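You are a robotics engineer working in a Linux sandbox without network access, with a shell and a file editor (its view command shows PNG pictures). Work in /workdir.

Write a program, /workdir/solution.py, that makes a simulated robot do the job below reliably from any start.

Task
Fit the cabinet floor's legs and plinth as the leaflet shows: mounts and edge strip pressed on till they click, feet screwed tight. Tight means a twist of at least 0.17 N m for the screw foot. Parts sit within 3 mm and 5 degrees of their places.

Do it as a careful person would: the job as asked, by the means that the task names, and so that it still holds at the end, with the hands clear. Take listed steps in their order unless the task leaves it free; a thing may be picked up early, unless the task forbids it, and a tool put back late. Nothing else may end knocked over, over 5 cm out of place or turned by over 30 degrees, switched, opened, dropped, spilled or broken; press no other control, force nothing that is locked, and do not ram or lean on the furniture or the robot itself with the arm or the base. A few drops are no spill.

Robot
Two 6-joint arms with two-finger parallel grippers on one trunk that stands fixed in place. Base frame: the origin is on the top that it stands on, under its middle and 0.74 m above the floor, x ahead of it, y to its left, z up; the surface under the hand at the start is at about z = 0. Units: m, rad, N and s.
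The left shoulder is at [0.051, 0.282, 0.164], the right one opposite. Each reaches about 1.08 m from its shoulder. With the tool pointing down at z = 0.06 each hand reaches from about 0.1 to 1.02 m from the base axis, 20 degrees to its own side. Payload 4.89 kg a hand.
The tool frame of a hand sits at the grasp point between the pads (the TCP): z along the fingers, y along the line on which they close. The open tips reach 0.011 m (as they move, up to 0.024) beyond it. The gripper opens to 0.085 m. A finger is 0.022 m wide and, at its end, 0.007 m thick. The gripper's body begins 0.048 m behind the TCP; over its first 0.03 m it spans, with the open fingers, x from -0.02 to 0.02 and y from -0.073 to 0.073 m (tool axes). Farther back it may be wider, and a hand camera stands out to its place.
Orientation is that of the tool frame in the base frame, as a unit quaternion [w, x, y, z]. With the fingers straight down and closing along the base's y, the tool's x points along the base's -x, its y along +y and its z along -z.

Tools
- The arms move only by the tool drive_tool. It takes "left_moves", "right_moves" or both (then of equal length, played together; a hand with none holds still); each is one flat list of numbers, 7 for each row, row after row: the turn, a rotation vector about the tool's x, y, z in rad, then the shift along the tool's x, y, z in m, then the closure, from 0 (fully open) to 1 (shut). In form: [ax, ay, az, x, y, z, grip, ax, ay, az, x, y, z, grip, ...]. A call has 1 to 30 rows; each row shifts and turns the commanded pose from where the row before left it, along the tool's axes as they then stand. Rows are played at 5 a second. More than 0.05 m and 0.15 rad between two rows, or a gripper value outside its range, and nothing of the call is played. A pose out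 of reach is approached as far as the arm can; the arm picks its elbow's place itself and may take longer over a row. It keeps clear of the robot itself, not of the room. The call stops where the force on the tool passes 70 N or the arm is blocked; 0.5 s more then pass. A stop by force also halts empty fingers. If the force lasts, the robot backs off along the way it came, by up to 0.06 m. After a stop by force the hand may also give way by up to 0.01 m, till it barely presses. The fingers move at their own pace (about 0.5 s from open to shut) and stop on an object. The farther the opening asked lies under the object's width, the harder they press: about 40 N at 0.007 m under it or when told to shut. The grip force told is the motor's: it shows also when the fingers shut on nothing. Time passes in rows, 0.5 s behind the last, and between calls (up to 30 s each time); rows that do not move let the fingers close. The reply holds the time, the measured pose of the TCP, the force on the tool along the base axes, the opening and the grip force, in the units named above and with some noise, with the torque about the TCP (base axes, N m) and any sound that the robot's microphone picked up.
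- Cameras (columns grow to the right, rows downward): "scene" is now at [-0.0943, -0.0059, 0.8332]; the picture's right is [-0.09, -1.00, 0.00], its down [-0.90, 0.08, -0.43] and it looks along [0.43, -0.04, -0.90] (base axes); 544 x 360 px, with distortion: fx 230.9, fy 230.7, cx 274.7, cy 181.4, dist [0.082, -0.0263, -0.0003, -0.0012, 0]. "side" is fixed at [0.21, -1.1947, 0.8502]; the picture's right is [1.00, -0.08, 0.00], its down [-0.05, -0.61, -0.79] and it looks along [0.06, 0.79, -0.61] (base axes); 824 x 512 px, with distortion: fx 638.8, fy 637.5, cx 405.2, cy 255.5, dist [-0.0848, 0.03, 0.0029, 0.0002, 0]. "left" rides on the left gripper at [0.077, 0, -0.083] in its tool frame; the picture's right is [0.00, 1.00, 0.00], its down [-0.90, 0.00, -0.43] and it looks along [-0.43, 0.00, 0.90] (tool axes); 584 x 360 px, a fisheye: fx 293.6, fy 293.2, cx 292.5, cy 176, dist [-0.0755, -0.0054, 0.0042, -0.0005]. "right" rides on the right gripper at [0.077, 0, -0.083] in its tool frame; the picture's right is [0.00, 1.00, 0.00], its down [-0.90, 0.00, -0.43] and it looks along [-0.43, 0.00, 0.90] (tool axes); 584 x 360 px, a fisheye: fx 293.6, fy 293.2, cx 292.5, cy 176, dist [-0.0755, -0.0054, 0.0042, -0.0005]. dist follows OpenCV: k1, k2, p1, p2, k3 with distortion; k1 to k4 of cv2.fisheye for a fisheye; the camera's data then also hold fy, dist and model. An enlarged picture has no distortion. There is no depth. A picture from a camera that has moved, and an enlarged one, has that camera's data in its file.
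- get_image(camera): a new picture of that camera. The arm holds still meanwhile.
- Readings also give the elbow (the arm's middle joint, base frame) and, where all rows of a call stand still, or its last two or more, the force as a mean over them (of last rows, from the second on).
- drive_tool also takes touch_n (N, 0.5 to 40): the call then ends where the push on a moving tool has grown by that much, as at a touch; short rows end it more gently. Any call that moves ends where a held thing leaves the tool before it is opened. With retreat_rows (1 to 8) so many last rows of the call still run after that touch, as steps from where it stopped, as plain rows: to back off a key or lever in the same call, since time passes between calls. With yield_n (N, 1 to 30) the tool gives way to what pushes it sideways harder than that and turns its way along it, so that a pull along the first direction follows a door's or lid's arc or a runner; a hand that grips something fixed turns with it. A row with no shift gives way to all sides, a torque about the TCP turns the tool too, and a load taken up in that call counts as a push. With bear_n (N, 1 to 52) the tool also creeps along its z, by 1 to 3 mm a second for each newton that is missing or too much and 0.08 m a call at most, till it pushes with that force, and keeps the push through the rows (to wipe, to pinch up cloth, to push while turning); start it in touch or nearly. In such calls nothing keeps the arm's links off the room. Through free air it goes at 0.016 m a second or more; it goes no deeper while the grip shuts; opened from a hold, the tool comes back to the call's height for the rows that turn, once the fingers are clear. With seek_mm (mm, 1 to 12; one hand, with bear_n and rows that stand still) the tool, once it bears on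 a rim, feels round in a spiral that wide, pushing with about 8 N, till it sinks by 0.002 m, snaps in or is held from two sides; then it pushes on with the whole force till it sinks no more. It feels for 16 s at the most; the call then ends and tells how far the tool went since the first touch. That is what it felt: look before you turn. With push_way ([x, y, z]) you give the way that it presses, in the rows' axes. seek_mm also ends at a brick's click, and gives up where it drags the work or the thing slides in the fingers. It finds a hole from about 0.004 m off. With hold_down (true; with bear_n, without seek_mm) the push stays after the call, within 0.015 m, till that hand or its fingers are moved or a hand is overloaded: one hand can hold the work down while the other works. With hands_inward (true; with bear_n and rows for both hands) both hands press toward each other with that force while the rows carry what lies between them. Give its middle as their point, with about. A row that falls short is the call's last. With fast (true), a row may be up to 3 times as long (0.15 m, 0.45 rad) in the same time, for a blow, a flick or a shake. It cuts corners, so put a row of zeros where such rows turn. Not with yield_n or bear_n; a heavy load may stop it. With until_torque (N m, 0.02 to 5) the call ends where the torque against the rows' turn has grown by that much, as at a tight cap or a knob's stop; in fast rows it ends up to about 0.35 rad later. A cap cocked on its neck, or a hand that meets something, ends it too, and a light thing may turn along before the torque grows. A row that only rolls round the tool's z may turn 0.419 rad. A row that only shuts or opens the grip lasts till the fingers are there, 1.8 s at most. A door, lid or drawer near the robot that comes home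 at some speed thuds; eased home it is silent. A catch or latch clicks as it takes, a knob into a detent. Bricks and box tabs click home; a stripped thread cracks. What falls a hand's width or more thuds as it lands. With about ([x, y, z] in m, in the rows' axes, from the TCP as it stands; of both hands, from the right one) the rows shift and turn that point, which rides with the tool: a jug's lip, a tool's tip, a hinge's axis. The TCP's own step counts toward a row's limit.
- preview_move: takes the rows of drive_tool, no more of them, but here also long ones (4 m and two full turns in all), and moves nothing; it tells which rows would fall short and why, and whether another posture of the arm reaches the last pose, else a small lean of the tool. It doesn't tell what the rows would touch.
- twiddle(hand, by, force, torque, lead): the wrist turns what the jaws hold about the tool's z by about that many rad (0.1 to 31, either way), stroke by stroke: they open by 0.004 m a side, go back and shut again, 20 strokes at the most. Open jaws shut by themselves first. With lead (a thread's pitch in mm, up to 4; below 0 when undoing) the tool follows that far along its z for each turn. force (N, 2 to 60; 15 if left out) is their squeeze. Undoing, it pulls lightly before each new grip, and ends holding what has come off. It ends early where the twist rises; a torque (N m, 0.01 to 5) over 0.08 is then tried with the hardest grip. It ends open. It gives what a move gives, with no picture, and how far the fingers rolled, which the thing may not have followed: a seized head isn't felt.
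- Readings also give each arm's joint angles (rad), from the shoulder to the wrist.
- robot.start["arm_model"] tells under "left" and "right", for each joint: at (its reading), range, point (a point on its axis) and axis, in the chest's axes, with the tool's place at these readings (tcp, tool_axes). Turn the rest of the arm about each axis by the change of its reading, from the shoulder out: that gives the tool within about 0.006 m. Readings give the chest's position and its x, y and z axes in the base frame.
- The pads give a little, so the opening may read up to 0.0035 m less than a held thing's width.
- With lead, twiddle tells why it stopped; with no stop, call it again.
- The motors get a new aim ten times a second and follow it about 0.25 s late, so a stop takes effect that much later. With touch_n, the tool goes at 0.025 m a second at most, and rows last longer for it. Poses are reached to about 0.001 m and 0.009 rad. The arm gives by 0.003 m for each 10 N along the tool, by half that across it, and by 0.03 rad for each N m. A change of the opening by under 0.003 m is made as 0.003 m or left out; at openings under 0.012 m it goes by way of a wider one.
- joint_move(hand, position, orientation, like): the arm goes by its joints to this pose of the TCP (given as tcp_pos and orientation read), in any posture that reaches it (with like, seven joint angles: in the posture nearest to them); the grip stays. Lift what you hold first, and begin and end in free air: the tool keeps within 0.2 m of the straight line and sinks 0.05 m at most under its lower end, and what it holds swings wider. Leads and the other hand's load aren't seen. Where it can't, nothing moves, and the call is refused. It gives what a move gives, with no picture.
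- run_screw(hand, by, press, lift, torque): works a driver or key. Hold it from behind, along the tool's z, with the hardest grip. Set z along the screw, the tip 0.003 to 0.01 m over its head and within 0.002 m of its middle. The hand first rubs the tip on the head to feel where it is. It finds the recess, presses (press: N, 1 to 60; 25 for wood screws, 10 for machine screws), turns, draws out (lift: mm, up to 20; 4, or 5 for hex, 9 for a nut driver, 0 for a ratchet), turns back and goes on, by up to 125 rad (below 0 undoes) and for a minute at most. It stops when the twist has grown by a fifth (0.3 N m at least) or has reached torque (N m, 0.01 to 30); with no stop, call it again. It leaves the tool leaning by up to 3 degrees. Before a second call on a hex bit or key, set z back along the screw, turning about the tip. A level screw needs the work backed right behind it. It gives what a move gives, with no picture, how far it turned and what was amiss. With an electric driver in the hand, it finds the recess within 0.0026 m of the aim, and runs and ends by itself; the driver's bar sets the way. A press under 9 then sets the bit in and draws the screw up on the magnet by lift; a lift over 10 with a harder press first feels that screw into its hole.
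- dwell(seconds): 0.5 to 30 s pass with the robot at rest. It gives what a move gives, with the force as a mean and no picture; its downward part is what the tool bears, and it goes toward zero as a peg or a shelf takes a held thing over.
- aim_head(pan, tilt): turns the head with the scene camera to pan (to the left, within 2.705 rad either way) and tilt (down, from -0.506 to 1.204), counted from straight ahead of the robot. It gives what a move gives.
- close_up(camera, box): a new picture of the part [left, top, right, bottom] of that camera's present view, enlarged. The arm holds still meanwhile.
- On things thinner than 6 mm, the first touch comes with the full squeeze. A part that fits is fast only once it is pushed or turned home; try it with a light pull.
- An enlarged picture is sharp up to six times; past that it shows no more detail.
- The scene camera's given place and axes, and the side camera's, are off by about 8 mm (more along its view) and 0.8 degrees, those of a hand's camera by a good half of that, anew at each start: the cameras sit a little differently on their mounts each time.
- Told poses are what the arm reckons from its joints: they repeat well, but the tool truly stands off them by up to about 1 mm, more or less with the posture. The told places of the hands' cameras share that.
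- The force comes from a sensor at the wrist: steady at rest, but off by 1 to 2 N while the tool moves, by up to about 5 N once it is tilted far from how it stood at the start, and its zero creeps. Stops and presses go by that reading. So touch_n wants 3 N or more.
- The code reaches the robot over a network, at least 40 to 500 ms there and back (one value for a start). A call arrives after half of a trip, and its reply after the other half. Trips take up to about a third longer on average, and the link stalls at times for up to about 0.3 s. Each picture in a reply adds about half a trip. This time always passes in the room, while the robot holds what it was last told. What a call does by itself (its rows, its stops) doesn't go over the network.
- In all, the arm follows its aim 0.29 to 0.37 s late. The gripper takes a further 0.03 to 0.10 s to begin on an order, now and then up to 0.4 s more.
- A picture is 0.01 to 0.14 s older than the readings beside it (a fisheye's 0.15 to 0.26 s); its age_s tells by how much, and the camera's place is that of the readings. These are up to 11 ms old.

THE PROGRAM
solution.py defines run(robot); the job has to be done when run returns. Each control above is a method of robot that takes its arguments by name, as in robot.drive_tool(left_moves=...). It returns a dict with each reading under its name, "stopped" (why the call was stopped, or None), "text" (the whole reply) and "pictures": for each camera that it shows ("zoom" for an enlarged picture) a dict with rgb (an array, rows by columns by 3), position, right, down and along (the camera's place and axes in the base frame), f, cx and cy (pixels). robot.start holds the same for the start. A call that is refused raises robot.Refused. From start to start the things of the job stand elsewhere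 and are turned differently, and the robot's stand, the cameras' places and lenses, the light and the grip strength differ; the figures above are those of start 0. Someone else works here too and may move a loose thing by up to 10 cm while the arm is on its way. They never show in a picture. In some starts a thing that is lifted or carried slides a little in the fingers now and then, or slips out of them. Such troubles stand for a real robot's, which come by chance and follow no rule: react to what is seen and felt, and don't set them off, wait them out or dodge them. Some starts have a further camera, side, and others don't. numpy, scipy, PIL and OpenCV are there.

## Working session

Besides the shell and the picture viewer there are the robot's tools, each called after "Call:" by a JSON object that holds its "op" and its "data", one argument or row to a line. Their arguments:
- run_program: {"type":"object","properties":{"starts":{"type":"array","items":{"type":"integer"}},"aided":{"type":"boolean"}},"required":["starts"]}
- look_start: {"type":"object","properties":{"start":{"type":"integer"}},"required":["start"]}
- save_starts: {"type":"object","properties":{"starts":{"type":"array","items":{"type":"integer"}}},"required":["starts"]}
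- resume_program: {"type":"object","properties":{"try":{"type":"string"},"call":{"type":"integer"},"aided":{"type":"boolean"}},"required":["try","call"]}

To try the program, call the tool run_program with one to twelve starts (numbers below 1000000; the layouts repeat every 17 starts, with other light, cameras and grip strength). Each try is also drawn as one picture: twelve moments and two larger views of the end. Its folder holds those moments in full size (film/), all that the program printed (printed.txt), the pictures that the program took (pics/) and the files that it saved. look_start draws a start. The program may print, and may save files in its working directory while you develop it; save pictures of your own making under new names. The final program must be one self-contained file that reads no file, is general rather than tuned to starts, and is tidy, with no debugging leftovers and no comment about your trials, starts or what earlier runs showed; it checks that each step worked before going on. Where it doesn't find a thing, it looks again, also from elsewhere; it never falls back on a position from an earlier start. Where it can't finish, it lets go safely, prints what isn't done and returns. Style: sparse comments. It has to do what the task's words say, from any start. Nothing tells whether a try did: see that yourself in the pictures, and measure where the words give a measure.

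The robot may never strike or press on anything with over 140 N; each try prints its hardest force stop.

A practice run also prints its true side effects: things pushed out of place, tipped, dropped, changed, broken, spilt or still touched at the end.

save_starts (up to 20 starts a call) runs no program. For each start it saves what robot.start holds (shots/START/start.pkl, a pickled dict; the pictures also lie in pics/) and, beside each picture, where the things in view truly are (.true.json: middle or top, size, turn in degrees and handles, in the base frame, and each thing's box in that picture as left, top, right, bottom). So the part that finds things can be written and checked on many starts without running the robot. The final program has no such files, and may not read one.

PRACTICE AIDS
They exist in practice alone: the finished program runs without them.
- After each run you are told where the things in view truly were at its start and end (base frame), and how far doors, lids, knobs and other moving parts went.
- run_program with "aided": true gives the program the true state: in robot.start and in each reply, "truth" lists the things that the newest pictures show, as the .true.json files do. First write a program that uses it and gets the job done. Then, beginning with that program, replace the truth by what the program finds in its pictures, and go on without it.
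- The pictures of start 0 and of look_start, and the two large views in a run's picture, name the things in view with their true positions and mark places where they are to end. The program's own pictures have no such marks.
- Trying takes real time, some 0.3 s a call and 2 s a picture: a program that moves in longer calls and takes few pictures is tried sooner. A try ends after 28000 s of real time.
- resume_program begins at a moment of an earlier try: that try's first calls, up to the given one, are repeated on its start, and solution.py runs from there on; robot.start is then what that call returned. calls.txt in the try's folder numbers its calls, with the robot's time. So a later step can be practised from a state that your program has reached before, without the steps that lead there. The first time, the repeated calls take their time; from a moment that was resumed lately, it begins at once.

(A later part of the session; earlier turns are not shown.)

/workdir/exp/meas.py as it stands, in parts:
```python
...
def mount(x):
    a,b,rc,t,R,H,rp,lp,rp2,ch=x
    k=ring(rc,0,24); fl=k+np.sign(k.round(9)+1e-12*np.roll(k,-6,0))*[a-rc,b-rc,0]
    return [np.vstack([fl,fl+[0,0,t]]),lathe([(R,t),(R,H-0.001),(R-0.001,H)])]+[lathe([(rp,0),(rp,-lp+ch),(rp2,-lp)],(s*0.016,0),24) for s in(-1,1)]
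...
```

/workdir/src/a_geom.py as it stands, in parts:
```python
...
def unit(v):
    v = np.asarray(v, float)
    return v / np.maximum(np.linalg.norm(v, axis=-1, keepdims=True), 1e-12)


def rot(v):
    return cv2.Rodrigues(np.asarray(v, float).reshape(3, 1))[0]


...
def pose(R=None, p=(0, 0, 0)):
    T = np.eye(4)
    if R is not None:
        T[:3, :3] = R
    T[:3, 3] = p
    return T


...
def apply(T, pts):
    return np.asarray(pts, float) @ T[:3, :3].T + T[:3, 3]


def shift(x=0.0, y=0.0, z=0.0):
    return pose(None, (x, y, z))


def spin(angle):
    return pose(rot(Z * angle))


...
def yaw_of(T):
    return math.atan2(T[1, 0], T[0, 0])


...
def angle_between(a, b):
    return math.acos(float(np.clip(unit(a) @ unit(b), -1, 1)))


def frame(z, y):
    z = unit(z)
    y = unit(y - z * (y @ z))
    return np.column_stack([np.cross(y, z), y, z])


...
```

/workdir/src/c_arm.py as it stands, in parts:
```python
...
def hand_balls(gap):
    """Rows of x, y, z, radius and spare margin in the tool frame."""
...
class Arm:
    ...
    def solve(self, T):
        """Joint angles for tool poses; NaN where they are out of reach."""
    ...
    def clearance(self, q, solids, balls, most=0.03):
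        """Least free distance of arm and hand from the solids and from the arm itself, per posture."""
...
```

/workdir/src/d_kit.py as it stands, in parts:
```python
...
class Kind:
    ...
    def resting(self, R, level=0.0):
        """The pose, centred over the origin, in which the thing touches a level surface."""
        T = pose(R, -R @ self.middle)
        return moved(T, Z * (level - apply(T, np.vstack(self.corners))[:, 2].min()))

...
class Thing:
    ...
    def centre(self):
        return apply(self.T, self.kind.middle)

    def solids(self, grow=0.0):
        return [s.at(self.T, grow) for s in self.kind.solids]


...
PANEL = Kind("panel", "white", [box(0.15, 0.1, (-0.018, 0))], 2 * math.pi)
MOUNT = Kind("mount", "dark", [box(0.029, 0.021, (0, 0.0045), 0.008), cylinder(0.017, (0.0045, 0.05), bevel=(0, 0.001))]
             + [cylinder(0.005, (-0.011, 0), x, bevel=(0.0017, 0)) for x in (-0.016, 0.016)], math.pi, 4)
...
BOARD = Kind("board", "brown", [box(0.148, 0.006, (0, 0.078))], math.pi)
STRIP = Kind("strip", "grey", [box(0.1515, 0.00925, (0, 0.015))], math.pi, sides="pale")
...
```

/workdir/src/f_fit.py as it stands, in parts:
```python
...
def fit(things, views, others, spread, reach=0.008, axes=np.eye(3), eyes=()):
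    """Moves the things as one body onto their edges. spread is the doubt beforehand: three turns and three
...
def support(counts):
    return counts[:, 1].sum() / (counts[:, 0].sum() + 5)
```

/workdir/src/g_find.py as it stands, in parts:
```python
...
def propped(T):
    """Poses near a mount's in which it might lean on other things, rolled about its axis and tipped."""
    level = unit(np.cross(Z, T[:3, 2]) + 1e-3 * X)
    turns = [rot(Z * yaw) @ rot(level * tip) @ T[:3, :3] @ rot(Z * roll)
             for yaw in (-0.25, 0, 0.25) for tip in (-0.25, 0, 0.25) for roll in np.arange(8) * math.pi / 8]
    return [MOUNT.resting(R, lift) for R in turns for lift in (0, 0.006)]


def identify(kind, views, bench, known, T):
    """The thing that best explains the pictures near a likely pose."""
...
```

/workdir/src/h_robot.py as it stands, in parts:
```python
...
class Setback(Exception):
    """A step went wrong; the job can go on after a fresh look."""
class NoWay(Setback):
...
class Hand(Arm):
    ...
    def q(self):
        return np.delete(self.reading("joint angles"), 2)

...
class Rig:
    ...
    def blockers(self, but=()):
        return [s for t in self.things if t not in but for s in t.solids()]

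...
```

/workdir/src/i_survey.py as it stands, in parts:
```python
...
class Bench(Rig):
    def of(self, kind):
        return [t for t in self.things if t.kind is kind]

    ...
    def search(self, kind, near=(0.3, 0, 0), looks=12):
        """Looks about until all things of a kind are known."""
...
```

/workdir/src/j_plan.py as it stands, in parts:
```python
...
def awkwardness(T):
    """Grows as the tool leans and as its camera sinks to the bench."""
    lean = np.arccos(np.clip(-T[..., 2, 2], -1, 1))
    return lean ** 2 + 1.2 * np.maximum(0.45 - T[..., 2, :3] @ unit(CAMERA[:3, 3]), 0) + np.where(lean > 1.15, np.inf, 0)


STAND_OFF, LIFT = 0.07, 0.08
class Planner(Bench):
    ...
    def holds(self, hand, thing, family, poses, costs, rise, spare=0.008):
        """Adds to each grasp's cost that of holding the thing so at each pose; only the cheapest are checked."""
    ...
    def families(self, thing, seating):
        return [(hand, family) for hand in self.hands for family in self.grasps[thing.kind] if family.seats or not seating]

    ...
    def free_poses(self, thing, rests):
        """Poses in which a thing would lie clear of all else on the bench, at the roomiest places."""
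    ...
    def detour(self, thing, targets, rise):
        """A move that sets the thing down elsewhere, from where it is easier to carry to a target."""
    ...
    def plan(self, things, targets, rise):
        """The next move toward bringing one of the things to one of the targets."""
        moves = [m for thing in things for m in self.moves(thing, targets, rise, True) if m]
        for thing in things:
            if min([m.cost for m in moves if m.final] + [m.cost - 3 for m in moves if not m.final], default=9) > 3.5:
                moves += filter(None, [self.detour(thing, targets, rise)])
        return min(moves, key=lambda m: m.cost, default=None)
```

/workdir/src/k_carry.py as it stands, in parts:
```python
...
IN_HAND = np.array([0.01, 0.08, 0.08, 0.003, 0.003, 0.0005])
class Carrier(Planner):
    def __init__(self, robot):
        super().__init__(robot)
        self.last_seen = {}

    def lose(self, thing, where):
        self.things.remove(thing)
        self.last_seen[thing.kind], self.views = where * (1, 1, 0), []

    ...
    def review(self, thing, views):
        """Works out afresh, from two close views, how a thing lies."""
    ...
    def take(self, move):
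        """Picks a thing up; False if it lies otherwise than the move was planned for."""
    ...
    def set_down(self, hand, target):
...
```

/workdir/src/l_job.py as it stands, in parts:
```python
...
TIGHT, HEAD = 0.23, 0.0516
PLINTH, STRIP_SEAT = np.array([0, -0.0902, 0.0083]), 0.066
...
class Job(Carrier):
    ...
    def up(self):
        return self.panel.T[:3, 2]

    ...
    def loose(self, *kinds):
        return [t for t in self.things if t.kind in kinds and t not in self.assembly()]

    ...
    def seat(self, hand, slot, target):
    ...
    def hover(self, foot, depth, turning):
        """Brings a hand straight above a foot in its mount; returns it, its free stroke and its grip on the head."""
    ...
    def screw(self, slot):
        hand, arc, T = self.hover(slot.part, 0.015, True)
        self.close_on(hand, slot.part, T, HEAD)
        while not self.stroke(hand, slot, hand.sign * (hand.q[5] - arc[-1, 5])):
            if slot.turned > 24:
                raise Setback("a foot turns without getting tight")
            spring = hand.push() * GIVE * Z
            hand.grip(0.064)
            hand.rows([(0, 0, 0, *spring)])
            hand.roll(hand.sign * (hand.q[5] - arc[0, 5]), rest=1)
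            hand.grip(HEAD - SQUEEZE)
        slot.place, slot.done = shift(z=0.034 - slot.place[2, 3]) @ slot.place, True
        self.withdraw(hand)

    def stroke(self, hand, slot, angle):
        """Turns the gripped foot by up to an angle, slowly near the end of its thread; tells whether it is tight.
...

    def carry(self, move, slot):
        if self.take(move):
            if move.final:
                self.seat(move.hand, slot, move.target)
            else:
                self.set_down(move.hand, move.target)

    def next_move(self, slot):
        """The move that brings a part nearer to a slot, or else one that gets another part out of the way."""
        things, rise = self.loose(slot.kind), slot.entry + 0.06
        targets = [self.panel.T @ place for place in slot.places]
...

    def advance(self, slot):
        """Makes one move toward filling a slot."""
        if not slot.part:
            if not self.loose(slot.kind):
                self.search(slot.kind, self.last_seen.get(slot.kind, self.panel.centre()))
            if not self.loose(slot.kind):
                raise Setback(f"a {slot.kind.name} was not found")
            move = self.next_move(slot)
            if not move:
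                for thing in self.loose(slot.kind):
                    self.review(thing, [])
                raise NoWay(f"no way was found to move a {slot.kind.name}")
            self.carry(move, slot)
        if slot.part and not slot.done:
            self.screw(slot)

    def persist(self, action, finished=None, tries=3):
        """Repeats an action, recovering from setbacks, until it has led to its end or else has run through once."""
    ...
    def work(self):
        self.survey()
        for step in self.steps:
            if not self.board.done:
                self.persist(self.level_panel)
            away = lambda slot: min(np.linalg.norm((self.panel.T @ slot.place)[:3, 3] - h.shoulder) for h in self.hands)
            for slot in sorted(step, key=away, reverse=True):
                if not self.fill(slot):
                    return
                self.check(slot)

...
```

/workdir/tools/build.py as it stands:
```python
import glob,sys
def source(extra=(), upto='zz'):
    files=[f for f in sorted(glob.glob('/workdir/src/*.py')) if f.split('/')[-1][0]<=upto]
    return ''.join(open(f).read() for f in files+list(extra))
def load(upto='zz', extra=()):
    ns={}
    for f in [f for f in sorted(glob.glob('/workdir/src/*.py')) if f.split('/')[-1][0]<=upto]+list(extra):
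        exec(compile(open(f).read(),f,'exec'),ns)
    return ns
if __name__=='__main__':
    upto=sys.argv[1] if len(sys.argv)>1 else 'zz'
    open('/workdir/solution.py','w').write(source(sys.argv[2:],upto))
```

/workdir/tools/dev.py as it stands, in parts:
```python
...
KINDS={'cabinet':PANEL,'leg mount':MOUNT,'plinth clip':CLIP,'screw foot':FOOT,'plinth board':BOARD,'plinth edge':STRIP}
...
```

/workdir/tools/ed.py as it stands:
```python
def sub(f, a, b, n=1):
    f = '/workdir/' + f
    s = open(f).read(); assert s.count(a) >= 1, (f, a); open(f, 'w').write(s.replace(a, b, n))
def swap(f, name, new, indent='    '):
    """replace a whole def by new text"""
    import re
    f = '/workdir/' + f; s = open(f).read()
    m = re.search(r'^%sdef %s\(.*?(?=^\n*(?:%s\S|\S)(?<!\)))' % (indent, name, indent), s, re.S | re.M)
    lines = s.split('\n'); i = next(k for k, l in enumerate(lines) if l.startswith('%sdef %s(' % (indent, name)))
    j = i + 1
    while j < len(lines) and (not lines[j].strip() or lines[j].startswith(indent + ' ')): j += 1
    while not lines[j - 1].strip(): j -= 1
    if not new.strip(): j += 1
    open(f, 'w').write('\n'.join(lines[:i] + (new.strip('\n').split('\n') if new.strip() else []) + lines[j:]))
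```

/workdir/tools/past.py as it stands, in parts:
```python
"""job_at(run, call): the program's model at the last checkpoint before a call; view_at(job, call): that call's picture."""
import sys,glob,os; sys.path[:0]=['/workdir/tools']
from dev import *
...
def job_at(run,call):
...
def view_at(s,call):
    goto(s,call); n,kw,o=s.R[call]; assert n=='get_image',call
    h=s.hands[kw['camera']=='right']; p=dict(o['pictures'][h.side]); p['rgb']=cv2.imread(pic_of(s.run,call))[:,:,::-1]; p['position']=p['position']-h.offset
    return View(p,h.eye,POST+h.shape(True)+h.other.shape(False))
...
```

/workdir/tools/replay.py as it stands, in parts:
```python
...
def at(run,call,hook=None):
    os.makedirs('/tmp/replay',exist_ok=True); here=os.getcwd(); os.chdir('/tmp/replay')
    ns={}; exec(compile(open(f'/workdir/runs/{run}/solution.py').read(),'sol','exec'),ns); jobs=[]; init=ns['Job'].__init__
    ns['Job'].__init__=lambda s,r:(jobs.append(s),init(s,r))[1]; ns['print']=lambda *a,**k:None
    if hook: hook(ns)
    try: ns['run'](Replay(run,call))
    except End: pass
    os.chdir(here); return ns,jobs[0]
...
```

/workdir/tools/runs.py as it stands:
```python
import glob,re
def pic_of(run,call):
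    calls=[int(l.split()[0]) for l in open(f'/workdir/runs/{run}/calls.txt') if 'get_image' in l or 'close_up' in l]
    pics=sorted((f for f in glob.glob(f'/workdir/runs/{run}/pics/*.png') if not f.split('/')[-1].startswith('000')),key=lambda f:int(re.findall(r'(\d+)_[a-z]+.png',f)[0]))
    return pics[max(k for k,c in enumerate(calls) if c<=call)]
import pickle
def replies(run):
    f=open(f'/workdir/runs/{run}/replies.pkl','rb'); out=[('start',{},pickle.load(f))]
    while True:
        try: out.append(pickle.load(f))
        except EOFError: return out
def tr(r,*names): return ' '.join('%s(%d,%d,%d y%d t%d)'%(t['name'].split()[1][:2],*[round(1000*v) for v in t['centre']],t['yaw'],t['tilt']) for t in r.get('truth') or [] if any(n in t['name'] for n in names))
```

```bash
cd /workdir && tail -qn1 runs/036_start*/log.txt | awk '{print $4}' | xargs; cat > exp/h0.py <<'E'
import sys,pickle; sys.path[:0]=['/workdir/tools']
from replay import *
def hook(ns):
    H,J,Spy=ns['Hand'],ns['Job'],ns['Spy']; pic,ch,co=H.picture,J.check_hold,J.close_on
    ns['checkpoint']=lambda s:None
    def picture(s): v=pic(s); v.call=Spy.calls; return v
    def close_on(s,h,*a): co(s,h,*a); h.first=h.hold; h.took=Spy.calls
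    def check(s,h,views):
        d=dict(run=run,side=h.side,kind=h.load.kind.name.upper(),T=h.T,hold=h.hold,first=h.first,took=h.took,calls=[v.call for v in views],opening=[g.opening for g in s.hands],
               things=[(t.kind.name.upper(),t.T) for t in s.things if t is not h.load],eyes=[(g.eye.T,g.eye.tone) for g in s.hands])
        d['score']=ch(s,h,views); d['after']=h.hold; OUT.append(d); return d['score']
    H.picture,J.check_hold,J.close_on=picture,check,close_on
for run in sys.argv[1:]:
    OUT=[]
    try: at(run,10**6,hook)
    except Exception as e: print(run,'broke',repr(e))
    pickle.dump(OUT,open(f'/workdir/exp/holds_{run}.pkl','wb')); print(run,len(OUT),flush=True)
E
(OMP_NUM_THREADS=1 nohup python exp/h0.py 036_start27 036_start3 036_start15 036_start9 036_start14 036_start12 036_start7 036_start16 036_start18 036_start2 036_start28 > exp/h0.out 2>&1 &) ; cat > exp/m4.py <<'E'
import sys; sys.path[:0]=['/workdir/tools']
from past import *
s=job_at('036_start6',163); m=s.loose(MOUNT)[0]
m.T=identify(MOUNT,[view_at(s,c) for c in (164,166)],s.top,[t for t in s.things if t is not m],m.T).T
print(np.round(m.T,3)); pickle.dump(m.T,open('/workdir/exp/m6.pkl','wb'))
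for hand,fam in s.families(m,False):
    c=s.holds(hand,m,fam,[m.T],fam.cost,LIFT,0.007)[0]; ok=np.isfinite(c)
    T=m.T@fam.T; aw=np.isfinite(awkwardness(T))
    free=[hand.clearance(hand.solve(T[aw]),sol,hand_balls(fam.width+0.007),0.012) for sol in (s.solids(hand,[m]),s.solids(hand,[m]+s.of(STRIP)))]
    print(hand.side,fam.width,len(c),aw.sum(),ok.sum(),c.min(),[(f>0.0015).sum() for f in free],[np.nanmax(f) if len(f) else 0 for f in free])
st=s.of(STRIP)[0]
print(s.detour(st,[],0.07))
s.things.remove(st); mv=s.plan([m],[s.panel.T@p for p in s.slots[1].places],0.071); print(mv and (mv.cost,mv.final))
E
OMP_NUM_THREADS=1 python exp/m4.py
```

```text
52.447742662 55.492070077 114.796700579 77.696263059 62.687428035 70.303971436 72.444404893 102.537520144 47.998721135 103.819558762 68.611763136 72.517323517
[[ 0.184 -0.252  0.95   0.35 ]
 [-0.907 -0.416  0.065 -0.284]
 [ 0.379 -0.874 -0.305  0.031]
 [ 0.     0.     0.     1.   ]]
left 0.034 504 46 0 inf [np.int64(0), np.int64(0)] [np.float64(-0.013266072819791495), np.float64(-0.013266072819791495)]
left 0.034 1980 680 49 0.8142308503269247 [np.int64(49), np.int64(160)] [np.float64(0.007839639672037338), np.float64(0.012)]
left 0.058 312 132 76 1.4727047843289736 [np.int64(78), np.int64(78)] [np.float64(0.012), np.float64(0.012)]
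left 0.061 144 52 3 3.468201527504744 [np.int64(3), np.int64(12)] [np.float64(0.0019779565689270412), np.float64(0.012)]
left 0.01 1008 248 0 inf [np.int64(0), np.int64(0)] [np.float64(-0.015425759161974625), np.float64(-0.015425759161974625)]
right 0.034 504 46 0 inf [np.int64(0), np.int64(0)] [np.float64(-0.007548633585871501), np.float64(0.0013317638117002258)]
right 0.034 1980 680 33 0.9034070392413803 [np.int64(33), np.int64(119)] [np.float64(0.007839639672037307), np.float64(0.012)]
right 0.058 312 132 48 1.5828425548306457 [np.int64(50), np.int64(50)] [np.float64(0.012), np.float64(0.012)]
right 0.061 144 52 3 3.5554886348054757 [np.int64(3), np.int64(15)] [np.float64(0.00197795656892699), np.float64(0.012)]
right 0.01 1008 248 0 inf [np.int64(0), np.int64(0)] [np.float64(-0.01113852985533014), np.float64(-0.01113852985533014)]
<Move object at 0x7f51ab9f5e00>
None
```

```bash
cd /workdir && grep -h "next_move.* strip" runs/03[16]_start*/log.txt | cut -c12-130; grep -B6 -m1 "left the tool" runs/036_start3/log.txt | cut -c1-150; cat exp/h0.out
```

```text
next_move right strip (339.9,-259.3,7.0) cost 1.8 w18 lean 0,7 FINAL to (261.2,84.3,94.2) 
next_move right strip (254.7,-316.0,7.8) cost 1.9 w18 lean 20,21 FINAL to (204.0,-163.1,94.3) 
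next_move left strip (155.7,-148.5,6.7) cost 1.8 w18 lean 0,8 FINAL to (331.9,42.7,93.4) 
next_move left strip (155.2,-153.1,6.9) cost 1.9 w18 lean 0,8 FINAL to (331.9,42.7,93.4) 
next_move right strip (85.0,-134.9,7.4) cost 1.8 w18 lean 0,8 FINAL to (331.9,42.7,93.4) 
next_move right strip (275.0,-157.1,8.3) cost 4.9 w18 lean 35,35 FINAL to (283.9,-85.8,94.1) 
next_move left strip (352.2,-69.0,7.5) cost 1.8 w18 lean 0,7 FINAL to (100.3,152.4,91.0) 
next_move right strip (339.9,-358.2,7.0) cost 1.8 w18 lean 0,6 FINAL to (232.8,-148.7,93.2) 
next_move left strip (260.3,-147.8,7.2) cost 2.3 w18 lean 20,21 FINAL to (231.5,50.1,93.2) 
next_move left strip (289.7,-309.7,7.5) cost 1.7 w18 lean 0,10 FINAL to (403.1,-61.3,94.7) 
next_move left strip (339.9,-260.2,7.6) cost 1.6 w18 lean 0,6 FINAL to (232.2,-49.8,93.5) 
next_move right strip (325.6,-57.7,7.0) cost 1.8 w18 lean 1,6 FINAL to (233.6,149.0,93.6) 
next_move right strip (254.5,-316.0,7.7) cost 1.8 w18 lean 20,21 FINAL to (202.8,-160.3,93.3) 
next_move left strip (155.7,-148.7,6.6) cost 1.9 w18 lean 0,7 FINAL to (331.8,43.5,93.9) 
next_move right strip (275.0,-157.2,8.3) cost 6.6 w18 lean 50,50 detour to (300.0,-220.0,0.0) 
next_move right strip (268.0,-164.9,7.4) cost 2.8 w18 lean 20,20 FINAL to (283.6,-86.0,94.5) 
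next_move left strip (488.4,-268.8,7.9) cost 1.6 w18 lean 0,6 FINAL to (205.9,-265.5,94.5) 
next_move right strip (351.7,-69.4,7.2) cost 1.7 w18 lean 0,7 FINAL to (179.3,156.7,93.6) 
next_move left strip (224.3,-149.6,7.4) cost 4.8 w18 lean 0,0 detour to (500.0,-260.0,0.0) 
next_move left strip (500.2,-259.8,7.5) cost 1.7 w18 lean 0,6 FINAL to (311.3,-81.6,94.5) 
next_move right strip (339.8,-358.3,6.9) cost 1.8 w18 lean 0,6 FINAL to (233.2,-149.6,93.0) 
next_move left strip (339.6,-360.3,7.0) cost 1.8 w18 lean 0,6 FINAL to (291.5,-16.4,94.0) 
next_move right strip (340.6,-210.6,7.6) cost 1.9 w18 lean 20,21 FINAL to (175.0,-10.4,93.4) 
  224 #107 follow_panel True err (0.6,1.3,-0.6) yaw -0.3 tilt 0.1/0 at (329.6,-148.7,20.4) -90.3 
  224 #107 fill ======== mount True loose 0 [2.8s]
  224 #107 next_move left mount (172.0,176.7,19.9) cost 3.3 w34 lean 41,22 detour to (451.1,174.8,11.1) 
  229 #109 inspect err (-0.3,0.6,-0.3) yaw 0.3 tilt 95.2/95 
  235 #111      l {'touch_n': 6} 13 p (181.4,179.5,31.2) F [0.0, 0.9, 0.2] T [-0.09, 0.03, 0.14] gap 0.0477 q5 0.398  
  238 #113 take True gap 34.0 
  241 #114      l {} 11 p (455.8,175.0,123.9) F [0.4, -0.4, 0.6] T [-0.01, 0.05, 0.0] gap 0.0239 q5 0.904  stopped in row 11 (left hand): the held thi
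```

```bash
cd /workdir && python - <<'E'
import sys; sys.path[:0]=['tools']
from ed import *
sub('src/g_find.py','''    return [MOUNT.resting(R, lift) for R in turns for lift in (0, 0.006)]''','''    return [MOUNT.resting(R @ rot(Z * math.pi * (R[2, 1] < 0)), lift) for R in turns for lift in (0, 0.006)]''')
swap('src/j_plan.py','detour','''
    def detour(self, thing, targets, rise, coming=()):
        """A move that sets the thing down elsewhere, from where it is easier to carry to a target past coming things."""
        poses = self.free_poses(thing, thing.kind.stable)
        moves = [m for m in self.moves(thing, poses, LIFT, False) if m] if poses else []
        if not moves:
            return None
        onward, present = np.array([20 - 5 * m.target[2, 2] for m in moves]), self.things
        self.things = [*present, *coming]
        for hand, family in self.families(thing, True) if targets else []:
            costs = self.holds(hand, thing, family, targets, family.cost + 0.4, rise).min(0)
            costs = self.holds(hand, thing, family, [m.target for m in moves], costs, LIFT, 0.014)
            onward = np.minimum(onward, costs.min(1))
        self.things = present
        for move, rest in zip(moves, onward):
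            move.cost, move.final = move.cost + rest, False
        return min(moves, key=lambda m: m.cost)
''')
sub('src/l_job.py','''    def advance(self, slot):''','''    def free_strip(self):
        """Moves the strip early if the board, once it is fitted, would make it hard to pick up."""
        board = Thing(BOARD, self.panel.T @ self.board.place @ pose(rot(X * 0.12), (0, -0.004, 0)))
        targets, rise = [self.panel.T @ place for place in self.strip.places], self.strip.entry + 0.06
        for strip in self.loose(STRIP):
            self.things.append(board)
            costs = [move.cost for move in self.moves(strip, targets, rise, True) if move]
            self.things.remove(board)
            move = min(costs, default=9) > 2.6 and self.detour(strip, targets, rise, [board])
            if move:
                self.carry(move, self.strip)
            self.strip_is_free = not move

    def advance(self, slot):''')
E
grep -n "self.upright = False" src/l_job.py; cat exp/h0.out
```

```text
30:        self.upright = False
463:                self.upright = False
036_start27 39
```

```bash
cd /workdir && python - <<'E'
import sys; sys.path[:0]=['tools']
from ed import *
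swap('src/l_job.py','free_strip','''
    def free_strip(self):
        """Moves the strip early if the board, once it is fitted, would make it hard to pick up."""
        board = Thing(BOARD, self.panel.T @ self.board.place @ pose(rot(X * 0.12), (0, -0.004, 0)))
        targets, rise = [self.panel.T @ place for place in self.strip.places], self.strip.entry + 0.06
        for _ in range(3):
            strip = self.locate(STRIP)[0]
            self.things.append(board)
            costs = [move.cost for move in self.moves(strip, targets, rise, True) if move]
            self.things.remove(board)
            move = min(costs, default=9) > 2.6 and self.detour(strip, targets, rise, [board])
            if not move or self.carry(move, self.strip):
                break

    def locate(self, kind):
        """The loose things of a kind, once whatever has gone missing has been looked for."""
        while self.lost:
            self.search(*self.lost.pop(), looks=8)
        if not self.loose(kind):
            self.search(kind, self.panel.centre())
        if not self.loose(kind):
            raise Setback(f"a {kind.name} was not found")
        return self.loose(kind)
''')
swap('src/l_job.py','advance','''
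    def advance(self, slot):
        """Makes one move toward filling a slot."""
        if not slot.part:
            things = self.locate(slot.kind)
            move = self.next_move(slot)
            if not move:
                for thing in things:
                    self.review(thing, [])
                raise NoWay(f"no way was found to move a {slot.kind.name}")
            self.carry(move, slot)
        if slot.part and not slot.done:
            self.screw(slot)
''')
swap('src/l_job.py','carry','''
    def carry(self, move, slot):
        if not self.take(move):
            return False
        if move.final:
            self.seat(move.hand, slot, move.target)
        else:
            self.set_down(move.hand, move.target)
        return True
''')
sub('src/l_job.py','''                self.persist(self.level_panel)
''','''                self.persist(self.level_panel)
            if self.board in step:
                self.persist(self.free_strip)
''')
sub('src/l_job.py','''        hand, arc, T = self.hover(slot.part, 0.015, True)
        self.close_on(hand, slot.part, T, HEAD)
        while not self.stroke(hand, slot, hand.sign * (hand.q[5] - arc[-1, 5])):
            if slot.turned > 24:
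                raise Setback("a foot turns without getting tight")
''','''        """A foot that has not been turned yet counts as loose until it is felt in its mount."""
        foot, fresh = slot.part, slot.turned == 0
        hand, arc, T = self.hover(foot, 0.015, True)
        slot.part = None if fresh else foot
        self.close_on(hand, foot, T, HEAD)
        slot.part = foot
        while not self.stroke(hand, slot, hand.sign * (hand.q[5] - arc[-1, 5])):
            if slot.turned > 24:
                slot.part = None if fresh and T[2, 3] - hand.T[2, 3] < 0.003 else foot
                raise Setback("a foot turns without getting tight")
''')
sub('src/k_carry.py','self.last_seen = {}','self.lost = []')
sub('src/k_carry.py','''        self.last_seen[thing.kind], self.views = where * (1, 1, 0), []''','''        self.lost.append((thing.kind, where * (1, 1, 0)))
        self.views = []''')
E
grep -n last_seen src/*.py exp/dbg.py; python tools/build.py zz exp/dbg.py; cat > exp/m4.py <<'E'
import sys; sys.path[:0]=['/workdir/tools']
from past import *
import time
s=job_at('036_start6',163); m=s.loose(MOUNT)[0]
m.T=identify(MOUNT,[view_at(s,c) for c in (164,166)],s.top,[t for t in s.things if t is not m],m.T).T
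mv=s.next_move([k for k in s.slots if not k.done][0]); print(mv and (mv.cost,mv.final,mv.width))
for n in 2,3,7,9,12,14,15,16,18,28:
    run=f'036_start{n}'; cks=sorted(int(f.split('_')[-1][:-4]) for f in glob.glob(f'/workdir/runs/{run}/ck_*.pkl'))
    s=job_at(run,cks[9]); s.carry=lambda m,slot: print(m.cost,m.hand.side,m.target[:3,3],yaw_of(m.target)) or True
    t=time.time(); print(run,end=' '); s.free_strip(); print('%.1fs'%(time.time()-t))
E
OMP_NUM_THREADS=1 python exp/m4.py; cat exp/h0.out
```

```text
(np.float64(4.394997981296143), False, 0.034)
036_start2 17.096551043182245 right [0.46 0.12 0.  ] -1.5707963267948968
0.5s
036_start3 17.18912870101423 right [ 0.5  -0.54  0.  ] 1.5707963267948966
0.5s
036_start7 17.10477767527227 left [0.62 0.24 0.  ] 1.5707963267948966
0.5s
036_start9 17.199536060976016 right [ 0.5 -0.3  0. ] 2.0943951023931953
0.6s
036_start12 17.165650220276664 right [ 0.46 -0.08  0.  ] -1.5707963267948968
0.6s
036_start14 17.19757121992361 right [ 0.44 -0.26  0.  ] 1.5707963267948966
0.5s
036_start15 17.26938664069406 left [0.5  0.56 0.  ] 2.6179938779914944
0.5s
036_start16 16.942092530312028 left [ 0.42 -0.22  0.  ] -0.5235987755982994
0.5s
036_start18 16.936349040461188 left [ 0.44 -0.32  0.  ] 1.5707963267948966
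0.5s
036_start28 17.372786306153454 left [ 0.5  -0.26  0.  ] 1.5707963267948966
0.5s
036_start27 39
036_start3 28
```

```bash
cd /workdir && python - <<'E'
import sys; sys.path[:0]=['tools']
from ed import *
sub('src/l_job.py','''        targets, rise = [self.panel.T @ place for place in self.strip.places], self.strip.entry + 0.06
''','''        targets, rise = [board.T @ shift(z=STRIP_SEAT) @ spin(turn) for turn in (0, math.pi)], self.strip.entry + 0.06
''')
E
OMP_NUM_THREADS=1 python exp/m4.py; cat exp/h0.out
```

```text
(np.float64(4.394997981296143), False, 0.034)
036_start2 0.2s
036_start3 0.1s
036_start7 0.1s
036_start9 0.1s
036_start12 0.2s
036_start14 0.1s
036_start15 0.1s
036_start16 3.5835142109892515 left [ 0.42 -0.22  0.  ] -0.5235987755982994
0.8s
036_start18 0.1s
036_start28 4.000874779948143 left [ 0.5  -0.26  0.  ] 1.5707963267948966
0.8s
036_start27 39
036_start3 28
```

```bash
cd /workdir && cat src/e_view.py | sed -n 1,140p; sleep 400; cat exp/h0.out
```

```text
# ---------------------------------------------------------------- pictures

def above(value, level, soft):
    return np.clip(0.5 + (value - level) / (2 * soft), 0, 1)


# Each rule takes brightness, redness and yellowness as log ratios, with the bare bench at zero.
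COLOURS = {
    "bench": lambda l, a, b: above(-np.abs(a), -0.08, 0.02) * above(-np.abs(b), -0.1, 0.02),
    "dark": lambda l, a, b: above(-1.22 * np.exp(l) - a - b, -0.58, 0.08) * above(a - b, -0.12, 0.05),
    "grey": lambda l, a, b: above(-b - 0.05 * l, 0.1, 0.035) * above(a - b, -0.08, 0.04) * above(l, -1.2, 0.2),
    "pale": lambda l, a, b: np.maximum(COLOURS["grey"](l, a, b), 0.45 * above(-np.abs(a + 0.06), -0.08, 0.02)
                                       * above(-np.abs(b + 0.07), -0.08, 0.02) * above(l, -0.6, 0.1)),
    "white": lambda l, a, b: above(l, -0.12, 0.12) * above(-a - b, 0.15, 0.06),
    "red": lambda l, a, b: above(a, 0.22, 0.07) * above(a - b, 0.14, 0.04),
    "brown": lambda l, a, b: above(a - b, 0.07, 0.03) * above(a, -0.02, 0.03) * above(-a, -0.28 + 0.08 * l, 0.06),
    "wood": lambda l, a, b: above(l, 0.06, 0.06) * above(b, -0.09, 0.04),
    "blue": lambda l, a, b: above(-b, 0.42, 0.08),
}


class Eye:
    """How a hand's camera really sits, relative to where it is said to be."""

    def __init__(self):
        self.T, self.tone = np.eye(4), np.array([5.24, 0.13, 0.23])


class View:
    """A picture with its camera's place; the robot's own body is masked out."""

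    def __init__(self, picture, eye, robot=()):
        u, _, vt = np.linalg.svd(np.column_stack([picture["right"], picture["down"], picture["along"]]))
        self.told, self.eye, self.maps = pose(u @ vt, picture["position"]), eye, {}
        self.focal = np.array([picture["f"], picture.get("fy", picture["f"])])
        self.centre = np.array([picture["cx"], picture["cy"]])
        self.bend = picture["dist"] if picture.get("model") == "fisheye" else None
        self.rgb = cv2.GaussianBlur(np.asarray(picture["rgb"], np.float32), (0, 0), 0.7)
        self.robot = robot
        self.mask()
        r, g, b = cv2.split(np.log(self.rgb + 4))
        self.shades = np.dstack([g, r - g, g - b])
        some = self.shades[2::4, 2::4]
        bench = (np.abs(some - (5.1, 0.14, 0.27)) < (0.7, 0.09, 0.14)).all(2)
        if bench.mean() > 0.04 and self.bend is not None:
            eye.tone = np.median(some[bench], 0)
        self.shades -= eye.tone.astype(np.float32)
        spread = lambda m: cv2.GaussianBlur(m.astype(np.float32), (0, 0), self.focal[0] / 28)
        self.shades[..., 0] -= cv2.resize(spread(some[..., 0] * bench) / (spread(bench) + 0.02), g.shape[::-1])

    @property
    def T(self):
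        return self.told @ self.eye.T

    def project(self, pts):
        T = self.T
        c = (pts - T[:3, 3]) @ T[:3, :3]
        if self.bend is None:
            return c[..., :2] / np.maximum(c[..., 2:], 1e-3) * self.focal + self.centre
        r = np.hypot(c[..., 0], c[..., 1]) + 1e-12
        t = np.minimum(np.arctan2(r, c[..., 2]), 1.6)
        return c[..., :2] * (t * np.polyval([*self.bend[::-1], 1], t * t) / r)[..., None] * self.focal + self.centre

    def mask(self):
        self.open = np.zeros(self.rgb.shape[:2], np.float32)
        cv2.circle(self.open, np.int32(self.centre), int(0.95 * self.focal[0]) if self.bend is not None else 2000, 1, -1)
        self.open[:2] = self.open[-2:] = self.open[:, :2] = self.open[:, -2:] = 0
        for s in self.robot:
            beads = apply(s.T, np.outer(np.linspace(-1, 1, 1 + math.ceil(4 * s.half[2] / s.grow)), s.half))
            way = beads - self.T[:3, 3]
            far = np.linalg.norm(way, axis=1)
            for uv, d, ahead in zip(self.project(beads), far, way @ self.T[:3, 2]):
                if ahead > 0.2 * d and d > 1.2 * s.grow:
                    cv2.circle(self.open, np.int32(uv.round()), int(self.focal[0] * math.asin(s.grow / d) + 4), 0, -1)

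    def colour(self, name):
        if name not in self.maps:
            self.maps[name] = COLOURS[name](*cv2.split(self.shades)).astype(np.float32)
        return self.maps[name]


def sample(image, uv):
    uv = np.asarray(uv, np.float32)
    out = cv2.remap(image, uv.reshape(len(uv), -1, 2), None, cv2.INTER_LINEAR)
    return out.reshape(uv.shape[:-1] + image.shape[2:])


RAY = 0.003 + 0.3 * np.linspace(0, 1, 36) ** 2.2


def hidden(pts, camera, solids, steps=RAY):
    """Whether a solid lies on the line of sight to each point."""
    if not len(pts) or not solids:
        return np.zeros(len(pts), bool)
    way = camera - pts
    steps = np.minimum(steps, np.linalg.norm(way, axis=1, keepdims=True))
    return (gaps(solids, pts[:, None] + unit(way)[:, None] * steps[..., None], most=1e-4) < 0).any(1)
036_start27 39
036_start3 28
036_start15 31
036_start9 33
036_start14 29
036_start12 29
036_start7 29
036_start16 32
036_start18 35
```

```bash
cd /workdir && sleep 120; cat > exp/h1.py <<'E'
import sys; sys.path[:0]=['/workdir/tools']
from past import *
def cases(kinds=None):
    for f in sorted(glob.glob('/workdir/exp/holds_*.pkl')):
        D=pickle.load(open(f,'rb')); s=job_at(D[0]['run'],D[0]['calls'][0])
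        for d in D:
            if kinds and d['kind'] not in kinds: continue
            s.things=[Thing(NS[k],T) for k,T in d['things']]; s.panel=s.of(PANEL)[0]
            for h in s.hands: h.load=None
            h=s.hands[d['side']=='right']; h.load=Thing(NS[d['kind']],d['T']@d['hold']); s.things.append(h.load); h.hold=d['hold']
            for g,(T,tone),o in zip(s.hands,d['eyes'],d['opening']): g.eye.T,g.eye.tone,g.opening=T,tone,o
            tr=[t for c in d['calls'] for t in s.R[c][2].get('truth') or [] if KINDS.get(next((k for k in KINDS if t['name'].startswith(k)),None)) is h.load.kind]
            tr=[t for t in tr if np.linalg.norm(t['centre']-h.load.centre())<0.03]
            if tr: yield s,h,d,tr[0]
def error(kind,T,t):
    c=apply(T,kind.middle)-t['centre']; return 1000*np.linalg.norm(c[:2]),1000*c[2],math.degrees(angle_between(T[:3,2],Z))-t['tilt']
if __name__=='__main__':
    last=None
    for s,h,d,t in cases():
        k=h.load.kind; e0=error(k,d['T']@d['first'],t); e1=error(k,d['T']@d['after'],t)
        if max(e0[0],e1[0])>2.6 or max(abs(e0[2]),abs(e1[2]))>3.5 or max(abs(e0[1]),abs(e1[1]))>3:
            print(d['run'][4:],d['calls'],d['kind'],'first %.1f %.1f t%.1f'%e0,'| fit %.1f %.1f t%.1f'%e1,'%.2f'%d['score'])
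E
OMP_NUM_THREADS=1 python exp/h1.py | cut -c1-100
```

```text
start12 [154] MOUNT first 2.1 -0.2 t-1.1 | fit 0.6 -0.8 t-8.5 0.87
start12 [195, 196] CLIP first 1.8 -3.1 t0.1 | fit 0.9 -1.7 t0.6 0.73
start12 [198, 199] CLIP first 2.0 -3.2 t-0.3 | fit 1.0 -1.9 t-0.5 0.72
start12 [238, 239] FOOT first 1.3 0.2 t-4.7 | fit 1.6 -0.9 t-1.3 0.74
start14 [140] MOUNT first 0.8 1.0 t1.1 | fit 0.7 1.4 t-6.4 0.87
start14 [465, 466] STRIP first 1.0 0.8 t-4.4 | fit 1.0 0.4 t-4.4 0.48
start15 [87, 88] MOUNT first 1.8 1.2 t-6.7 | fit 0.5 0.1 t-0.6 0.91
start15 [90, 91] MOUNT first 1.9 1.9 t4.6 | fit 0.1 0.5 t0.0 0.90
start15 [169, 170] MOUNT first 2.0 2.0 t-3.7 | fit 0.7 0.0 t1.4 0.94
start15 [172, 173] MOUNT first 2.5 0.8 t4.2 | fit 0.8 -0.4 t-0.6 0.95
start15 [540, 541] STRIP first 6.6 -1.1 t-0.2 | fit 6.0 -0.3 t-0.3 0.78
start15 [543, 544] STRIP first 6.3 -0.4 t-0.2 | fit 5.9 0.4 t-0.3 0.82
start16 [88, 89] MOUNT first 1.5 2.2 t-0.7 | fit 2.6 -0.8 t-0.6 0.70
start16 [91, 92] MOUNT first 2.1 2.6 t-0.0 | fit 2.0 4.6 t2.5 0.74
start16 [94, 95] MOUNT first 2.0 2.8 t-1.4 | fit 2.2 4.7 t-4.0 0.82
start16 [158] MOUNT first 0.4 -0.5 t-0.9 | fit 1.8 0.9 t-7.1 0.83
start16 [298, 299] FOOT first 0.6 -3.8 t0.3 | fit 0.9 0.0 t1.0 0.76
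start16 [301, 302] FOOT first 0.4 -3.6 t-0.2 | fit 0.9 0.3 t-0.5 0.79
start16 [304, 305] FOOT first 0.4 -3.8 t0.7 | fit 0.7 -0.1 t0.3 0.81
start18 [87, 88] MOUNT first 0.7 0.9 t0.3 | fit 3.4 -2.9 t-0.9 0.73
start18 [436] FOOT first 0.7 1.0 t0.2 | fit 4.5 -1.1 t0.5 0.86
start18 [455, 456] FOOT first 1.2 -2.3 t-0.7 | fit 1.6 -3.3 t-0.2 0.80
start2 [72] MOUNT first 1.6 -0.3 t-0.1 | fit 1.1 -0.1 t-7.4 0.81
start2 [160, 161] MOUNT first 3.0 -0.9 t-1.7 | fit 1.6 -0.0 t-0.6 0.95
start2 [163, 164] MOUNT first 3.1 -0.3 t-0.2 | fit 1.5 0.1 t0.4 0.93
start27 [227] MOUNT first 0.3 -0.2 t0.1 | fit 1.5 0.5 t-3.9 0.82
start27 [287] MOUNT first 1.0 1.2 t0.2 | fit 0.9 1.0 t3.5 0.86
start27 [335, 336] MOUNT first 0.3 0.6 t-0.0 | fit 1.4 1.2 t-6.9 0.94
start27 [361, 362] MOUNT first 1.4 1.2 t5.3 | fit 0.4 1.8 t-2.8 0.94
start27 [369, 370] MOUNT first 0.9 1.3 t5.1 | fit 1.4 1.5 t-3.1 0.94
start27 [377, 378] MOUNT first 1.4 1.2 t5.0 | fit 1.1 1.9 t-5.1 0.94
start27 [388] MOUNT first 1.6 1.8 t-4.5 | fit 2.3 1.4 t10.8 0.92
start27 [786, 787] FOOT first 1.2 -1.3 t0.5 | fit 6.5 1.4 t16.1 0.59
start27 [795, 798] FOOT first 1.0 -0.8 t-0.3 | fit 7.2 -1.7 t16.1 0.66
start3 [75] MOUNT first 0.9 -0.1 t0.2 | fit 1.1 3.1 t-4.6 0.81
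start3 [123] MOUNT first 0.1 0.3 t0.0 | fit 0.5 0.5 t-7.4 0.86
start3 [215, 216] CLIP first 0.9 -3.1 t-0.2 | fit 0.2 -2.3 t-0.3 0.86
start7 [51] MOUNT first 0.6 -0.1 t-0.2 | fit 1.1 3.2 t-4.7 0.82
start7 [91] MOUNT first 0.4 -0.6 t-0.1 | fit 0.9 -0.6 t-7.4 0.86
start7 [130] MOUNT first 1.3 0.2 t-1.0 | fit 1.1 1.1 t-6.1 0.86
start7 [264, 265] FOOT first 1.0 -3.2 t-0.6 | fit 0.7 -0.9 t-0.7 0.79
start9 [261, 262] CLIP first 2.1 -3.0 t-1.8 | fit 0.7 -4.8 t5.2 0.64
start9 [264, 265] CLIP first 1.5 -3.5 t-2.0 | fit 0.6 -1.7 t-1.8 0.72
start9 [267, 268] CLIP first 1.8 -3.2 t-1.2 | fit 0.9 -5.4 t5.8 0.65
start9 [346, 347] FOOT first 2.1 -6.4 t-2.7 | fit 0.7 -1.4 t-0.4 0.83
start9 [349, 350] FOOT first 3.1 -5.8 t-0.6 | fit 1.1 -2.8 t-2.3 0.76
start9 [443] FOOT first 0.5 0.5 t-0.0 | fit 1.6 -2.9 t7.6 0.46
```

```bash
cd /workdir && cat > exp/h2.py <<'E'
from h1 import *
rows=[]
for s,h,d,t in cases(('MOUNT','CLIP','FOOT')):
    if len(d['calls'])<2: continue
    V=[view_at(s,c) for c in d['calls']]; k=h.load.kind; th=Thing(k,d['T']@d['after'])
    c=fit([th],V,s.blockers([h.load]),[1e-4]*6,0.003)
    e=error(k,d['T']@d['after'],t); back=unit(V[1].T[:3,3]-th.centre())
    rows.append((d['kind'],*c[0],*c[1],abs(back@d['T'][:3,1]),e[0],e[2]))
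for k in 'MOUNT','CLIP','FOOT':
    R=np.array([r[1:] for r in rows if r[0]==k])
    for lo,hi in (0,5),(5,10),(10,15),(15,20),(20,30),(30,999):
        m=(R[:,3]>=lo)&(R[:,3]<hi)
        if m.any(): print(k,lo,hi,m.sum(),'own %.0f/%.0f'%(R[m,1].mean(),R[m,0].mean()),'along %.2f'%R[m,4].mean(),'xy %.1f/%.1f tilt %.1f/%.1f'%(R[m,5].mean(),R[m,5].max(),np.abs(R[m,6]).mean(),np.abs(R[m,6]).max()))
E
cd exp; OMP_NUM_THREADS=1 python h2.py
```

```text
Traceback (most recent call last):
  File "/workdir/exp/h2.py", line 5, in <module>
    V=[view_at(s,c) for c in d['calls']]; k=h.load.kind; th=Thing(k,d['T']@d['after'])
       ~~~~~~~^^^^^
  File "/workdir/tools/past.py", line 23, in view_at
    goto(s,call); n,kw,o=s.R[call]; assert n=='get_image',call
                                           ^^^^^^^^^^^^^^
AssertionError: 98
```

```bash
cd /workdir/exp && sed -i 's/^            if kinds and d/            d["calls"]=[max(images(s,c-2,c)) for c in d["calls"]]\n            if kinds and d/' h1.py && OMP_NUM_THREADS=1 python h2.py
```

```text
MOUNT 0 5 1 own 60/60 along 0.90 xy 1.9/1.9 tilt 1.2/1.2
MOUNT 5 10 1 own 90/97 along 0.85 xy 0.5/0.5 tilt 0.1/0.1
MOUNT 15 20 3 own 59/59 along 0.85 xy 1.0/1.3 tilt 0.7/1.3
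MOUNT 20 30 11 own 58/58 along 0.52 xy 1.1/2.0 tilt 2.3/6.9
MOUNT 30 999 89 own 55/58 along 0.77 xy 0.8/3.4 tilt 0.6/4.0
CLIP 10 15 4 own 103/115 along 0.68 xy 0.6/0.7 tilt 0.7/1.5
CLIP 15 20 1 own 99/109 along 0.64 xy 0.7/0.7 tilt 0.8/0.8
CLIP 20 30 6 own 102/138 along 0.41 xy 0.8/1.3 tilt 2.3/5.8
CLIP 30 999 35 own 97/123 along 0.80 xy 0.8/2.3 tilt 0.6/1.9
FOOT 0 5 6 own 81/100 along 0.69 xy 0.7/1.4 tilt 0.6/1.0
FOOT 5 10 4 own 71/84 along 0.89 xy 2.5/6.5 tilt 5.0/16.1
FOOT 15 20 1 own 70/85 along 0.75 xy 7.2/7.2 tilt 16.1/16.1
FOOT 20 30 15 own 75/96 along 0.85 xy 0.8/1.5 tilt 0.6/2.3
FOOT 30 999 84 own 78/98 along 0.78 xy 0.8/2.4 tilt 0.4/1.3
```

```bash
cd /workdir/exp && cat > h3.py <<'E'
from h1 import *
rows=[]
for s,h,d,t in cases(('MOUNT','CLIP','FOOT')):
    V=[view_at(s,c) for c in d['calls']]; k=h.load.kind; T=d['T']; th0=T@d['first']
    axes=frame(T[:3,1],th0[:3,2]+0.01*T[:3,2]); down=T[:3,:3].T@-Z*(1,0,1); bl=s.blockers([h.load]); out=[]
    def go(angle,drop,spread):
        tr=Thing(k,T@pose(rot(Y*angle),drop*down)@d['first']); c=fit([tr],V,bl,spread,0.005,axes)
        out.append((angle,drop,support(c),c.copy(),error(k,tr.T,t)))
    go(0,0,[0.01,0.012,0.012,0.001,0.001,0.0005]); go(0,0,[0.01,0.025,0.025,0.0015,0.0015,0.0005])
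    for a in (0,0.2,-0.2):
        for dr in (0,0.006,-0.006,0.012): go(a,dr,IN_HAND)
    rows.append(dict(run=d['run'],calls=d['calls'],kind=d['kind'],first=error(k,th0,t),out=out,along=abs(unit(V[-1].T[:3,3]-th0[:3,3])@T[:3,1])))
pickle.dump(rows,open('/workdir/exp/h3.pkl','wb'))
E
OMP_NUM_THREADS=1 timeout 570 python h3.py; cat > h4.py <<'E'
import pickle,numpy as np
R=pickle.load(open('/workdir/exp/h3.pkl','rb'))
def old(r):
    best=(0.35,r['first'])
    for a,d,s,c,e in r['out'][2:]:
        best=max(best,(s-0.05*bool(a)-14*abs(d),e),key=lambda b:b[0])
        if best[0]>0.7: break
    return best[1]
def new(k,m,pa=0.05,stop=0.7):
    def f(r):
        best=max((0.35,r['first']),(r['out'][k][2]+m,r['out'][k][4]),key=lambda b:b[0])
        for a,d,s,c,e in r['out'][2:]:
            best=max(best,(s-pa*bool(a)-14*abs(d),e),key=lambda b:b[0])
            if best[0]>stop: break
        return best[1]
    return f
for name,f in [('first',lambda r:r['first']),('old',old)]+[(f'k{k} m{m} pa{pa}',new(k,m,pa)) for k in (0,1) for m,pa in ((0.02,0.05),(0.05,0.05),(0.05,0.15),(0.1,0.15),(0.2,0.15),(1,0))]:
    line=name.ljust(18)
    for n in 1,2:
        E=np.abs([f(r) for r in R if len(r['calls'])==n])
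        line+=' | xy %.2f >2:%2d z %.2f >3:%2d tilt %.2f >3:%2d'%(E[:,0].mean(),(E[:,0]>2).sum(),E[:,1].mean(),(E[:,1]>3).sum(),E[:,2].mean(),(E[:,2]>3).sum())
    print(line)
E
python h4.py
```

```text
first              | xy 0.92 >2: 1 z 0.56 >3: 0 tilt 0.52 >3: 1 | xy 1.02 >2:22 z 1.11 >3:14 tilt 0.70 >3: 8
old                | xy 1.09 >2: 2 z 1.08 >3: 2 tilt 2.62 >3:15 | xy 0.82 >2:11 z 0.76 >3: 2 tilt 0.81 >3: 8
k0 m0.02 pa0.05    | xy 0.98 >2: 2 z 0.79 >3: 1 tilt 1.72 >3: 9 | xy 0.82 >2:12 z 0.71 >3: 1 tilt 0.73 >3: 6
k0 m0.05 pa0.05    | xy 0.93 >2: 2 z 0.74 >3: 1 tilt 1.18 >3: 5 | xy 0.83 >2:11 z 0.71 >3: 1 tilt 0.73 >3: 7
k0 m0.05 pa0.15    | xy 0.93 >2: 2 z 0.74 >3: 1 tilt 1.18 >3: 5 | xy 0.78 >2: 8 z 0.70 >3: 1 tilt 0.59 >3: 4
k0 m0.1 pa0.15     | xy 0.94 >2: 2 z 0.65 >3: 0 tilt 0.87 >3: 3 | xy 0.79 >2: 9 z 0.70 >3: 2 tilt 0.60 >3: 5
k0 m0.2 pa0.15     | xy 0.94 >2: 2 z 0.58 >3: 0 tilt 0.59 >3: 1 | xy 0.79 >2: 8 z 0.71 >3: 2 tilt 0.61 >3: 5
k0 m1 pa0          | xy 0.94 >2: 2 z 0.58 >3: 0 tilt 0.59 >3: 1 | xy 0.79 >2: 8 z 0.71 >3: 2 tilt 0.61 >3: 5
k1 m0.02 pa0.05    | xy 1.02 >2: 3 z 0.91 >3: 2 tilt 1.89 >3:10 | xy 0.82 >2: 9 z 0.74 >3: 2 tilt 0.74 >3: 6
k1 m0.05 pa0.05    | xy 0.99 >2: 3 z 0.89 >3: 2 tilt 1.64 >3: 7 | xy 0.83 >2:10 z 0.70 >3: 1 tilt 0.70 >3: 3
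k1 m0.05 pa0.15    | xy 0.99 >2: 3 z 0.89 >3: 2 tilt 1.64 >3: 7 | xy 0.78 >2: 7 z 0.70 >3: 1 tilt 0.56 >3: 0
k1 m0.1 pa0.15     | xy 0.98 >2: 3 z 0.87 >3: 1 tilt 1.19 >3: 4 | xy 0.78 >2: 7 z 0.70 >3: 1 tilt 0.56 >3: 0
k1 m0.2 pa0.15     | xy 0.95 >2: 3 z 0.97 >3: 1 tilt 1.15 >3: 4 | xy 0.78 >2: 7 z 0.70 >3: 1 tilt 0.56 >3: 0
k1 m1 pa0          | xy 0.95 >2: 3 z 0.97 >3: 1 tilt 1.15 >3: 4 | xy 0.78 >2: 7 z 0.70 >3: 1 tilt 0.56 >3: 0
```

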